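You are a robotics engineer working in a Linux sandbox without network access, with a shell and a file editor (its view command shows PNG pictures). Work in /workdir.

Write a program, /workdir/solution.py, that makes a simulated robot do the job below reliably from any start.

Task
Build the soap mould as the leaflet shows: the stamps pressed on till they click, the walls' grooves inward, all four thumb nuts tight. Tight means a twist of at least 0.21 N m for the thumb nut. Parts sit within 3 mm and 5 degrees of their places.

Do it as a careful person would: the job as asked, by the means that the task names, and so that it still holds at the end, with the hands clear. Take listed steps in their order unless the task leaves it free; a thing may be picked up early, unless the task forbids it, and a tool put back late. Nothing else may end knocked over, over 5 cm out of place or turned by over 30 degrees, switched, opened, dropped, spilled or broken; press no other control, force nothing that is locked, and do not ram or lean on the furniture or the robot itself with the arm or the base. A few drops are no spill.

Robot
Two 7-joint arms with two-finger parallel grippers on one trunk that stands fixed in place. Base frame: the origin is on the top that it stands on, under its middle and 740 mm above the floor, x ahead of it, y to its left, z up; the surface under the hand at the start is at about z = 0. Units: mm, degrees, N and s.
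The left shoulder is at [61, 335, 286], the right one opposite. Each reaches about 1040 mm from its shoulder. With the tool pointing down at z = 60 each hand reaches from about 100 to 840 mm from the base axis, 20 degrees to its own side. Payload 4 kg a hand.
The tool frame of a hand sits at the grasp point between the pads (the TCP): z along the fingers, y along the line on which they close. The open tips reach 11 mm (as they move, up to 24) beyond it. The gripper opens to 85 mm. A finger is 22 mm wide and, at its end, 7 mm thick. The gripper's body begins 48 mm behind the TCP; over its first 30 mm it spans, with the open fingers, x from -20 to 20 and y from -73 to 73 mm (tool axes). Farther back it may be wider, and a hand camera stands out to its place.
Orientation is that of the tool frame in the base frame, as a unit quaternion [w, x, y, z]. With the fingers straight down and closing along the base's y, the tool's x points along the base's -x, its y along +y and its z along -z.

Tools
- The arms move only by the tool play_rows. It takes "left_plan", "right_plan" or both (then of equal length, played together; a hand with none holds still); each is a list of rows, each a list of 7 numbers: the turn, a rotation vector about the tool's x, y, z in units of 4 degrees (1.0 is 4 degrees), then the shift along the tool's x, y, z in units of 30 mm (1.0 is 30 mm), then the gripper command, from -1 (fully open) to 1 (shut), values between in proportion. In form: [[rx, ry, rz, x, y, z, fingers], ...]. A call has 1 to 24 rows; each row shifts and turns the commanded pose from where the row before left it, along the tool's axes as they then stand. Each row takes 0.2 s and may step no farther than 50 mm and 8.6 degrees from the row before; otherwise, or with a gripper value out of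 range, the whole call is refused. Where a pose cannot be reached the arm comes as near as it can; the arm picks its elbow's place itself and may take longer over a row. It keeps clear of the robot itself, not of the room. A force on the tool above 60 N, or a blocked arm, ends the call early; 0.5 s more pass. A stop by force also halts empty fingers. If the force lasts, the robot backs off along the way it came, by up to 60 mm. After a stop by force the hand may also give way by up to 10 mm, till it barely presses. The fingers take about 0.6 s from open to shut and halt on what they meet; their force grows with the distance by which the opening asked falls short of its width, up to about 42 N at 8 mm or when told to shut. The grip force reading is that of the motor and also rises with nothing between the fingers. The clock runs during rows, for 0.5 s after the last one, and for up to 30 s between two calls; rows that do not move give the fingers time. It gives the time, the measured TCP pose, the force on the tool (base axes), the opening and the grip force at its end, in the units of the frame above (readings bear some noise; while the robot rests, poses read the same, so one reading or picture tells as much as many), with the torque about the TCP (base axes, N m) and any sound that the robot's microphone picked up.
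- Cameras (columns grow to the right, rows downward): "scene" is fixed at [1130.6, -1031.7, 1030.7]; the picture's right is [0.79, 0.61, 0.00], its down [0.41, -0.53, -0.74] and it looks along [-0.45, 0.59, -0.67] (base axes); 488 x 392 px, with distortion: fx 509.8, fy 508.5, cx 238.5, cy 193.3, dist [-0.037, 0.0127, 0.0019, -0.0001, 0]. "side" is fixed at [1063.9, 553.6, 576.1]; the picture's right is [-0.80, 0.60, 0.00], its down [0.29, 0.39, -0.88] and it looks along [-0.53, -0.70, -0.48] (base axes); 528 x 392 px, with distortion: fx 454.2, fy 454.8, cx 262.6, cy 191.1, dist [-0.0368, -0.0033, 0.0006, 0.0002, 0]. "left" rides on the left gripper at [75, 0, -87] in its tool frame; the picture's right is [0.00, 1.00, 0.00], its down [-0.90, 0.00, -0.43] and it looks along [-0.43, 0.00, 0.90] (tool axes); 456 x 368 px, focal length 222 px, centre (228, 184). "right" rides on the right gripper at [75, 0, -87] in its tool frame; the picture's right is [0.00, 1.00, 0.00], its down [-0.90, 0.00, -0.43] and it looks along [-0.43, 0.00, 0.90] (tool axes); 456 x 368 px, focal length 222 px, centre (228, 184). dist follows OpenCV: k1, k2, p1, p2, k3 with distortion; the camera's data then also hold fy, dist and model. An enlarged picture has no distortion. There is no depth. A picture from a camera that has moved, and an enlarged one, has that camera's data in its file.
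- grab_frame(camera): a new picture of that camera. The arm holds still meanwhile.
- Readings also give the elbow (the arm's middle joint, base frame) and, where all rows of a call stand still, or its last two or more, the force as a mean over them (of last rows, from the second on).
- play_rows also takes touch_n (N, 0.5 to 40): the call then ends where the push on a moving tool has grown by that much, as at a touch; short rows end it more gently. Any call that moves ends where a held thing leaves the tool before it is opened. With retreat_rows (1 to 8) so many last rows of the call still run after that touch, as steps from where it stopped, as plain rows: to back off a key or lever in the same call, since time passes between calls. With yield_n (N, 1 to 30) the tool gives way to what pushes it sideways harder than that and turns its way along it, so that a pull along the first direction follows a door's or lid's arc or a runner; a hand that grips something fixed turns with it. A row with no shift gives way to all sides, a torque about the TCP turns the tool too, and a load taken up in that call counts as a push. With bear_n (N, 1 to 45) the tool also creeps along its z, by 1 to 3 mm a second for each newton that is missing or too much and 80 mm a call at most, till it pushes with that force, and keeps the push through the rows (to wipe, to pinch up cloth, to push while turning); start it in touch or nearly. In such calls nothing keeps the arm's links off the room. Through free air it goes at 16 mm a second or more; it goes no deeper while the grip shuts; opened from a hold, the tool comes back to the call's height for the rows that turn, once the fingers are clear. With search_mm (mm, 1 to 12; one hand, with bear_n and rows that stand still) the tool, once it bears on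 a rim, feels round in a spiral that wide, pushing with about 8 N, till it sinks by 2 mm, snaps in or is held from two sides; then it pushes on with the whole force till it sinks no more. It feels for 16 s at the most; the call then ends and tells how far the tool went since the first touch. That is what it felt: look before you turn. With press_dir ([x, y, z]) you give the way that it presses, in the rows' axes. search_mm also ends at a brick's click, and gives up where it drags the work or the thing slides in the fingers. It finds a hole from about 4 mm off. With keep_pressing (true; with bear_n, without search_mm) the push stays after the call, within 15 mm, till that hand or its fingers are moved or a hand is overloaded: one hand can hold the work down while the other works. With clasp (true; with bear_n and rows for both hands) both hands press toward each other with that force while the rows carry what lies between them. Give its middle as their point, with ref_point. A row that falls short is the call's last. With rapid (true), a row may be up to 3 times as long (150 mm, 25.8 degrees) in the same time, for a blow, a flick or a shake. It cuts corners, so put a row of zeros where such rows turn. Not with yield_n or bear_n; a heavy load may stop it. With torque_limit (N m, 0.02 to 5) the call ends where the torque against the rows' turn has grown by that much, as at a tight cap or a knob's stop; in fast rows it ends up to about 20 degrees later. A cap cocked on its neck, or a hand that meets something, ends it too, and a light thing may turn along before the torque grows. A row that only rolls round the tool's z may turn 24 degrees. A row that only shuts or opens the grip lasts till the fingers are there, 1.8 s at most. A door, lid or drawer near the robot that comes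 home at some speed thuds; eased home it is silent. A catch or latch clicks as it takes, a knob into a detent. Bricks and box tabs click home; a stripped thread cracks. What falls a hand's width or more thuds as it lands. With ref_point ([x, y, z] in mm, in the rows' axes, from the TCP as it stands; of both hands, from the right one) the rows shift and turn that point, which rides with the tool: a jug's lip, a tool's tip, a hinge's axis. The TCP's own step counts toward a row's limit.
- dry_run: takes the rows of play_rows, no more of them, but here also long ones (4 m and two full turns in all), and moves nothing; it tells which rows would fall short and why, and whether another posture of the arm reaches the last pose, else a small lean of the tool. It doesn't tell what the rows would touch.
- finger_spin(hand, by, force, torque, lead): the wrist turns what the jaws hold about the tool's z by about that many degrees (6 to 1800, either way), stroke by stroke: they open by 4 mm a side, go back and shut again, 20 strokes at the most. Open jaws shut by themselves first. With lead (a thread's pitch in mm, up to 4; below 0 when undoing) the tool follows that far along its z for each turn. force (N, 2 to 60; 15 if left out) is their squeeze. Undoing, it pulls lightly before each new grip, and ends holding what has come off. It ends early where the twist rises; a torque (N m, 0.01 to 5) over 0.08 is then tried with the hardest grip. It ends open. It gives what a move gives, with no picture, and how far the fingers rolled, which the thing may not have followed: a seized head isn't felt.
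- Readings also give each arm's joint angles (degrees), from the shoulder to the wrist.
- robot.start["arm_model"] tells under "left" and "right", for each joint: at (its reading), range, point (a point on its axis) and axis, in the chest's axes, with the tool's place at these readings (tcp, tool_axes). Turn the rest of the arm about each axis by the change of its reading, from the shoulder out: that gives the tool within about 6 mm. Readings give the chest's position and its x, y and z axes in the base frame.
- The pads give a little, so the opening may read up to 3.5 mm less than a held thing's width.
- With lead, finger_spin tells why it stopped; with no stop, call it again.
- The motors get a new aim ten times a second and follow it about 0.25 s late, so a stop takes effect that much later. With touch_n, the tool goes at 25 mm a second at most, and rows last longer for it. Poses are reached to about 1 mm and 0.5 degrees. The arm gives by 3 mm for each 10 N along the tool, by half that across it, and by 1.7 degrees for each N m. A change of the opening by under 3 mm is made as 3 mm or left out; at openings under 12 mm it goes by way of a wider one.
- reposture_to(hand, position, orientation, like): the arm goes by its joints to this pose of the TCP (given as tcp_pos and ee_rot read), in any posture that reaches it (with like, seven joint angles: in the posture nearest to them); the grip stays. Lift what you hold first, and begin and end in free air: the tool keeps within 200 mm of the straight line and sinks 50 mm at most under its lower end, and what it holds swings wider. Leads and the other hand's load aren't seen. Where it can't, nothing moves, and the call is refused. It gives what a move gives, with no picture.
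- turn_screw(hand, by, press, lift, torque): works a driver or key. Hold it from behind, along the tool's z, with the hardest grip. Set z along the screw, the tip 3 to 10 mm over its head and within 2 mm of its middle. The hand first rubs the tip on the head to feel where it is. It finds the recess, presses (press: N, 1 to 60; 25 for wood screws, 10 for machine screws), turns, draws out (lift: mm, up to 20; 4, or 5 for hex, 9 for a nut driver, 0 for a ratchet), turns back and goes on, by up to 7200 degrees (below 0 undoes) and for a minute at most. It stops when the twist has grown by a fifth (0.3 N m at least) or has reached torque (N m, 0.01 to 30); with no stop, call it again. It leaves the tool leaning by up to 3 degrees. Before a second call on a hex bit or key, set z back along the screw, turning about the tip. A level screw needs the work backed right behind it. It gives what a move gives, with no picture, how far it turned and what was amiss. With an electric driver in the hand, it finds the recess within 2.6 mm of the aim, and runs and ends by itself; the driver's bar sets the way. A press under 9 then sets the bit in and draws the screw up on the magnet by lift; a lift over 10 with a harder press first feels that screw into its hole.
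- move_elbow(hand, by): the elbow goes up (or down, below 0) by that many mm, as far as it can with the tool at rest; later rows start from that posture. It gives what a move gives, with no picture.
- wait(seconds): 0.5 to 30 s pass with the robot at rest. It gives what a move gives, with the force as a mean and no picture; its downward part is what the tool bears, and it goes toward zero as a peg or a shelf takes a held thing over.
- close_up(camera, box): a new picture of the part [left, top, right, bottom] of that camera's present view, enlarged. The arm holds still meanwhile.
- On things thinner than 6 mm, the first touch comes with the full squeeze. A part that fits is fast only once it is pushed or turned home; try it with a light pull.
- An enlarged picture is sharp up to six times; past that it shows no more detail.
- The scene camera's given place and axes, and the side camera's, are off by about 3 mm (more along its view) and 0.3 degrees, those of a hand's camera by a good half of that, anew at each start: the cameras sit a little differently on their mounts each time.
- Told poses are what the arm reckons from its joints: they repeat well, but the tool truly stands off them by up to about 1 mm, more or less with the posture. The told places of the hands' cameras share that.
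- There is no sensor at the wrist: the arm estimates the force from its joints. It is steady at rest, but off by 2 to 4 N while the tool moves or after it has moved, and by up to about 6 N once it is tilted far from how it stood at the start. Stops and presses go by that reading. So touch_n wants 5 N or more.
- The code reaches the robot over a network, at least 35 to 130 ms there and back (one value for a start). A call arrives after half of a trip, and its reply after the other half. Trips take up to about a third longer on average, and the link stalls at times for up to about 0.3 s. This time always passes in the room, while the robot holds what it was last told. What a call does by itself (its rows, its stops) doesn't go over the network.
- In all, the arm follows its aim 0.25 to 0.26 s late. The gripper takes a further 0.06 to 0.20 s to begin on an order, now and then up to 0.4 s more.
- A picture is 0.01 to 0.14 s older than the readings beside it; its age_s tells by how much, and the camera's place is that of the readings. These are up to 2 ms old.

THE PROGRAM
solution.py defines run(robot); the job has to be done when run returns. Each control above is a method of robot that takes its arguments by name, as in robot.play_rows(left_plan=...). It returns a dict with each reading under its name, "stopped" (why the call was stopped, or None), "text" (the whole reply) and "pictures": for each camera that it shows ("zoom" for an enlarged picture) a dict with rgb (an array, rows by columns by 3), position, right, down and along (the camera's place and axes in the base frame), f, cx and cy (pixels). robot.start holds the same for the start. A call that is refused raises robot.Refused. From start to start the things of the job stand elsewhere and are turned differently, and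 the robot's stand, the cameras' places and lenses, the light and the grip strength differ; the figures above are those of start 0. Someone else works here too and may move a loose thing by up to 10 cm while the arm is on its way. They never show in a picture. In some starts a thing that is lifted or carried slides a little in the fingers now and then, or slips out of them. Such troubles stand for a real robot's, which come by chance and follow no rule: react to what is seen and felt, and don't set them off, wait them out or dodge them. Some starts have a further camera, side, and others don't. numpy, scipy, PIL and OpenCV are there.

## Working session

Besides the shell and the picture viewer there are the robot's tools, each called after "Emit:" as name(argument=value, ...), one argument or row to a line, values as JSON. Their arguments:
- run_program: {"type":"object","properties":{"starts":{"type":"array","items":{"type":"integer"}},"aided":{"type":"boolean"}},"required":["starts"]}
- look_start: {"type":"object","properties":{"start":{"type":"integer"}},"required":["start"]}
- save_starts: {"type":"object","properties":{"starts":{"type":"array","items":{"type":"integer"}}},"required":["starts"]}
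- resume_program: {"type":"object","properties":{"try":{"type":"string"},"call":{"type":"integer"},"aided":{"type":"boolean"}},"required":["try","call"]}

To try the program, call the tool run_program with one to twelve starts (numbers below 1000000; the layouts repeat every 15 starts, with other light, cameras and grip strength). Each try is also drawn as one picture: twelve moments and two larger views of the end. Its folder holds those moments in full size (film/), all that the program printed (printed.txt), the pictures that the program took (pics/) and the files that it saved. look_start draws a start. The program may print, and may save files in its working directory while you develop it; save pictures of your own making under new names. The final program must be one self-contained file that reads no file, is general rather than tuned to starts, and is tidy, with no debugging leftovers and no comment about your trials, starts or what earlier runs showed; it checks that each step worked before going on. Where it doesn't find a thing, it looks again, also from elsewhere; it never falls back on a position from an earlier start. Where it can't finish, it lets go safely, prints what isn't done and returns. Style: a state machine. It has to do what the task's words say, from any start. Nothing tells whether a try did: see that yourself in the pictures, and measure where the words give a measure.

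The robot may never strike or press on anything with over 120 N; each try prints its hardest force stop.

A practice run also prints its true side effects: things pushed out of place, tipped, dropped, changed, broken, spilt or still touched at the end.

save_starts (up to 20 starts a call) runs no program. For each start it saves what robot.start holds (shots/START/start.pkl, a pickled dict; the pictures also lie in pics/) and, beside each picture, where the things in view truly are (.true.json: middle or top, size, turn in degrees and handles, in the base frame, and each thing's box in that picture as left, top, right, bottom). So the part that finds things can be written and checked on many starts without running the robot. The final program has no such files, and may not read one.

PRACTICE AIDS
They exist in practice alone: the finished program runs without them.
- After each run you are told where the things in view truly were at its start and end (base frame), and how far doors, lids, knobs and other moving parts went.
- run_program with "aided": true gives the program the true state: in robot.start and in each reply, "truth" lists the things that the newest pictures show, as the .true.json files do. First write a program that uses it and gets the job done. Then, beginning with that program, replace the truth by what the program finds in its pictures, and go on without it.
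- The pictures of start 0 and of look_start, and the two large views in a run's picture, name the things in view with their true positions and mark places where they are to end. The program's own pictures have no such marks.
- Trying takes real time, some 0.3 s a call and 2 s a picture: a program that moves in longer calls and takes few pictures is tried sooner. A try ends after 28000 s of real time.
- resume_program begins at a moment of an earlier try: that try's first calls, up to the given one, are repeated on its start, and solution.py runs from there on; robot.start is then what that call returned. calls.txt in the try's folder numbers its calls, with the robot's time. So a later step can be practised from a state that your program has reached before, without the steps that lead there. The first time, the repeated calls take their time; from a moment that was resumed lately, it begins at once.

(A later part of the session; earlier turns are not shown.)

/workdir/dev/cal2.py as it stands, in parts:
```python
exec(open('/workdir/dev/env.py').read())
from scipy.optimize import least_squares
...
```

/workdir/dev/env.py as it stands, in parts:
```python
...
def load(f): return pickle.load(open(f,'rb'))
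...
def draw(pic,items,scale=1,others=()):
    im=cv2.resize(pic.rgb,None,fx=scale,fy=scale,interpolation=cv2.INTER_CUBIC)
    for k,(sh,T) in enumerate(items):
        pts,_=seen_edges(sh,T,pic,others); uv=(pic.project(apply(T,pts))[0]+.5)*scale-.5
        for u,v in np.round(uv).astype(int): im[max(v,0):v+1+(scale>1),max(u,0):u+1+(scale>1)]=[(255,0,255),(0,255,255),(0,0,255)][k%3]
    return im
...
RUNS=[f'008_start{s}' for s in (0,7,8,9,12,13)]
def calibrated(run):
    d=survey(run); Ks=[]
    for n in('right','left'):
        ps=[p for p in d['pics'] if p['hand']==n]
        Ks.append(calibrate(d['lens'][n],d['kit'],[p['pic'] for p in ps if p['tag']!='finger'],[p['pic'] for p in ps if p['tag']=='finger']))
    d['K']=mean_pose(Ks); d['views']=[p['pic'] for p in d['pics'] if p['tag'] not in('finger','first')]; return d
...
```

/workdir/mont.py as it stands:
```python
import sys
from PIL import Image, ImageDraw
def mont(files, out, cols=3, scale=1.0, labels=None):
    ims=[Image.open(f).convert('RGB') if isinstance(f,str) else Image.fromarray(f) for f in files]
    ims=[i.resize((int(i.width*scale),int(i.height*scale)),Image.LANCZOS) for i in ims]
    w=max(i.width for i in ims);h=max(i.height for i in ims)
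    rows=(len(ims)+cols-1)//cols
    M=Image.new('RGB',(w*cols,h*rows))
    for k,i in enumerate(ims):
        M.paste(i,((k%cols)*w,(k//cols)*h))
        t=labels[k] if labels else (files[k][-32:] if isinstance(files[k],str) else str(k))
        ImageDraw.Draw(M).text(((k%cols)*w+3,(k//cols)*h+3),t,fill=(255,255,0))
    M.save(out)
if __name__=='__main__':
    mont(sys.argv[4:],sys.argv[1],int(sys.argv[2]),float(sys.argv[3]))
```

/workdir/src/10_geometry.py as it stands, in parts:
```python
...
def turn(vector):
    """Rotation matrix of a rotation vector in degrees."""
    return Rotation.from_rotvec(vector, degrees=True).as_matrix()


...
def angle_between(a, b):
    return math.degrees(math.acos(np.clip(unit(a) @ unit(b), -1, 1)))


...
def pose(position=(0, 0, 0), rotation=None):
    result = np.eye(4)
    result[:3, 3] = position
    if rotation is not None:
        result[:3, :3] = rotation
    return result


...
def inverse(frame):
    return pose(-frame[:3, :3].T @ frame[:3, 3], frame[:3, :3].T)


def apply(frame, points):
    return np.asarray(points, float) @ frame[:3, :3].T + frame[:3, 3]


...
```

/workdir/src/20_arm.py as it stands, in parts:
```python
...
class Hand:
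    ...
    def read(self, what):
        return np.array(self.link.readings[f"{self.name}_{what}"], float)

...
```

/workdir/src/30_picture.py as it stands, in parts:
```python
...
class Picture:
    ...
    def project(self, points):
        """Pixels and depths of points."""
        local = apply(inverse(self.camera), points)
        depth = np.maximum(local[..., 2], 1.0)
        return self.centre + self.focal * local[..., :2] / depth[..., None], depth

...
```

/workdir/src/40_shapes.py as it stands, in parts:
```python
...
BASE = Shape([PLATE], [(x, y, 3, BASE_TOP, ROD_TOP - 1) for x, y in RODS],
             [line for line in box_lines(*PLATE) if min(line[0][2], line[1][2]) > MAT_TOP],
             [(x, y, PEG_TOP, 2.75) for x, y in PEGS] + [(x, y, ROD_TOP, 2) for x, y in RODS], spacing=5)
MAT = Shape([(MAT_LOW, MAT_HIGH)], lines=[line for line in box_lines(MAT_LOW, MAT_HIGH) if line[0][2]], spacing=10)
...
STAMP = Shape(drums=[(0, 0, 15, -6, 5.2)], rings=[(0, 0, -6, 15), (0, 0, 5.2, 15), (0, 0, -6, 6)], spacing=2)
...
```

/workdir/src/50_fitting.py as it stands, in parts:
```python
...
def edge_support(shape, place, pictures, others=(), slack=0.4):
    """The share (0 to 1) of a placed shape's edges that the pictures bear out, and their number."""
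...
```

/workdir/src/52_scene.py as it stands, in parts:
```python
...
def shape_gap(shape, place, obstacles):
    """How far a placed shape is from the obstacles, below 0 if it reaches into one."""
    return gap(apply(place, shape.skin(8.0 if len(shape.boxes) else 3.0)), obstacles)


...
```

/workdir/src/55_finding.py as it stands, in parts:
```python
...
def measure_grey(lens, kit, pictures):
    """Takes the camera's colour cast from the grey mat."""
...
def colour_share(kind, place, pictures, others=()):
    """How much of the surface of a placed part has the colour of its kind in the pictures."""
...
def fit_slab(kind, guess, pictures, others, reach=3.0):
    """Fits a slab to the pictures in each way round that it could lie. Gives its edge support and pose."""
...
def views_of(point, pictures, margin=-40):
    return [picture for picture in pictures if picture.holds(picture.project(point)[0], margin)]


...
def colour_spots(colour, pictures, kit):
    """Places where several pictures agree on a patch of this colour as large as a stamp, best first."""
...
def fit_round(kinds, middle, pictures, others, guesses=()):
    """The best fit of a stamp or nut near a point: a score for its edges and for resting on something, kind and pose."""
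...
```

```bash
cd /workdir; cat > /tmp/a.py <<'E'
exec(open('/workdir/dev/env.py').read())
kinds={k.name:k for k in STAMPS+SLABS+[NUTS]}
ims=[]
for r,name in((RUNS[0],'mint stamp'),(RUNS[3],None)):
    d=calibrated(r); K,M,F=load(f'/tmp/found_{r}.pkl')
    for n,l in d['lens'].items(): measure_grey(l,K,[p for p in d['views'] if p.lens is l])
    known=[(TABLE,K),(MAT,M),(BASE,K),(LEAFLET_ZONE,K@LEAFLET_FOOT)]
    miss=[t for t in d['truth'] if 'base' not in t['name'] and min(np.linalg.norm(T[:3,3]-t['centre']) for _,T in F)>5]
    for t in miss:
        c=np.array(t['centre'],float); print(t['name'],apply(inverse(K),c),t['yaw'],t['tilt'])
        V=views_of(c,d['views'],5)
        if name:
            S=colour_spots(kinds[name].colour,d['views'],K); mid=min(S,key=lambda p:np.linalg.norm(p-c)); print(mid-c,gap(mid,known))
            sc,k,T=fit_round([kinds[name]],mid,V,known); print(sc,T[:3,3]-c,angle_between(T[:3,2],Z)); sh=STAMP
        else:
            k=kinds[t['name'].replace(' mould','')]; T=pose(c,turn(Z*t['yaw'])@turn(X*t['tilt'])); sup,T=fit_slab(k,T,V,()); sh=k.shape
            print(sup,T[:3,3]-c,edge_support(sh,T,V,known,.8),colour_share(k,T,V,known),shape_gap(sh,T,known),[round(shape_gap(sh,T,[o]),1) for o in known])
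        for p in V[:4]:
            u,v=p.project(c)[0].astype(int); im=draw(p,[(sh,T)],2); w=70 if name else 190
            ims.append(cv2.resize(np.pad(im,((w,w),(w,w),(0,0)))[2*v:2*v+2*w,2*u:2*u+2*w],(380,380)))
mont(ims,'v/m.png',4,1)
E
timeout 570 python3 -u /tmp/a.py | cut -c1-220
```

```text
mint soap stamp [225.55  73.25  14.86] -166.0 47
[-0.42  0.83 -2.86] 9.279149858001688
0.4837193237475222 [-3.69  1.44 -4.16] 20.14520776783655
long mould wall [ -55.68 -300.05   36.51] 41.0 0
0.8346025650553613 [-0.12  0.72  0.34] (np.float64(0.8322892925205159), 1027) 0.671620177516304 -10.550569586811683 [np.float64(13.5), np.float64(0.2), 30.0, np.float64(-10.6)]
```

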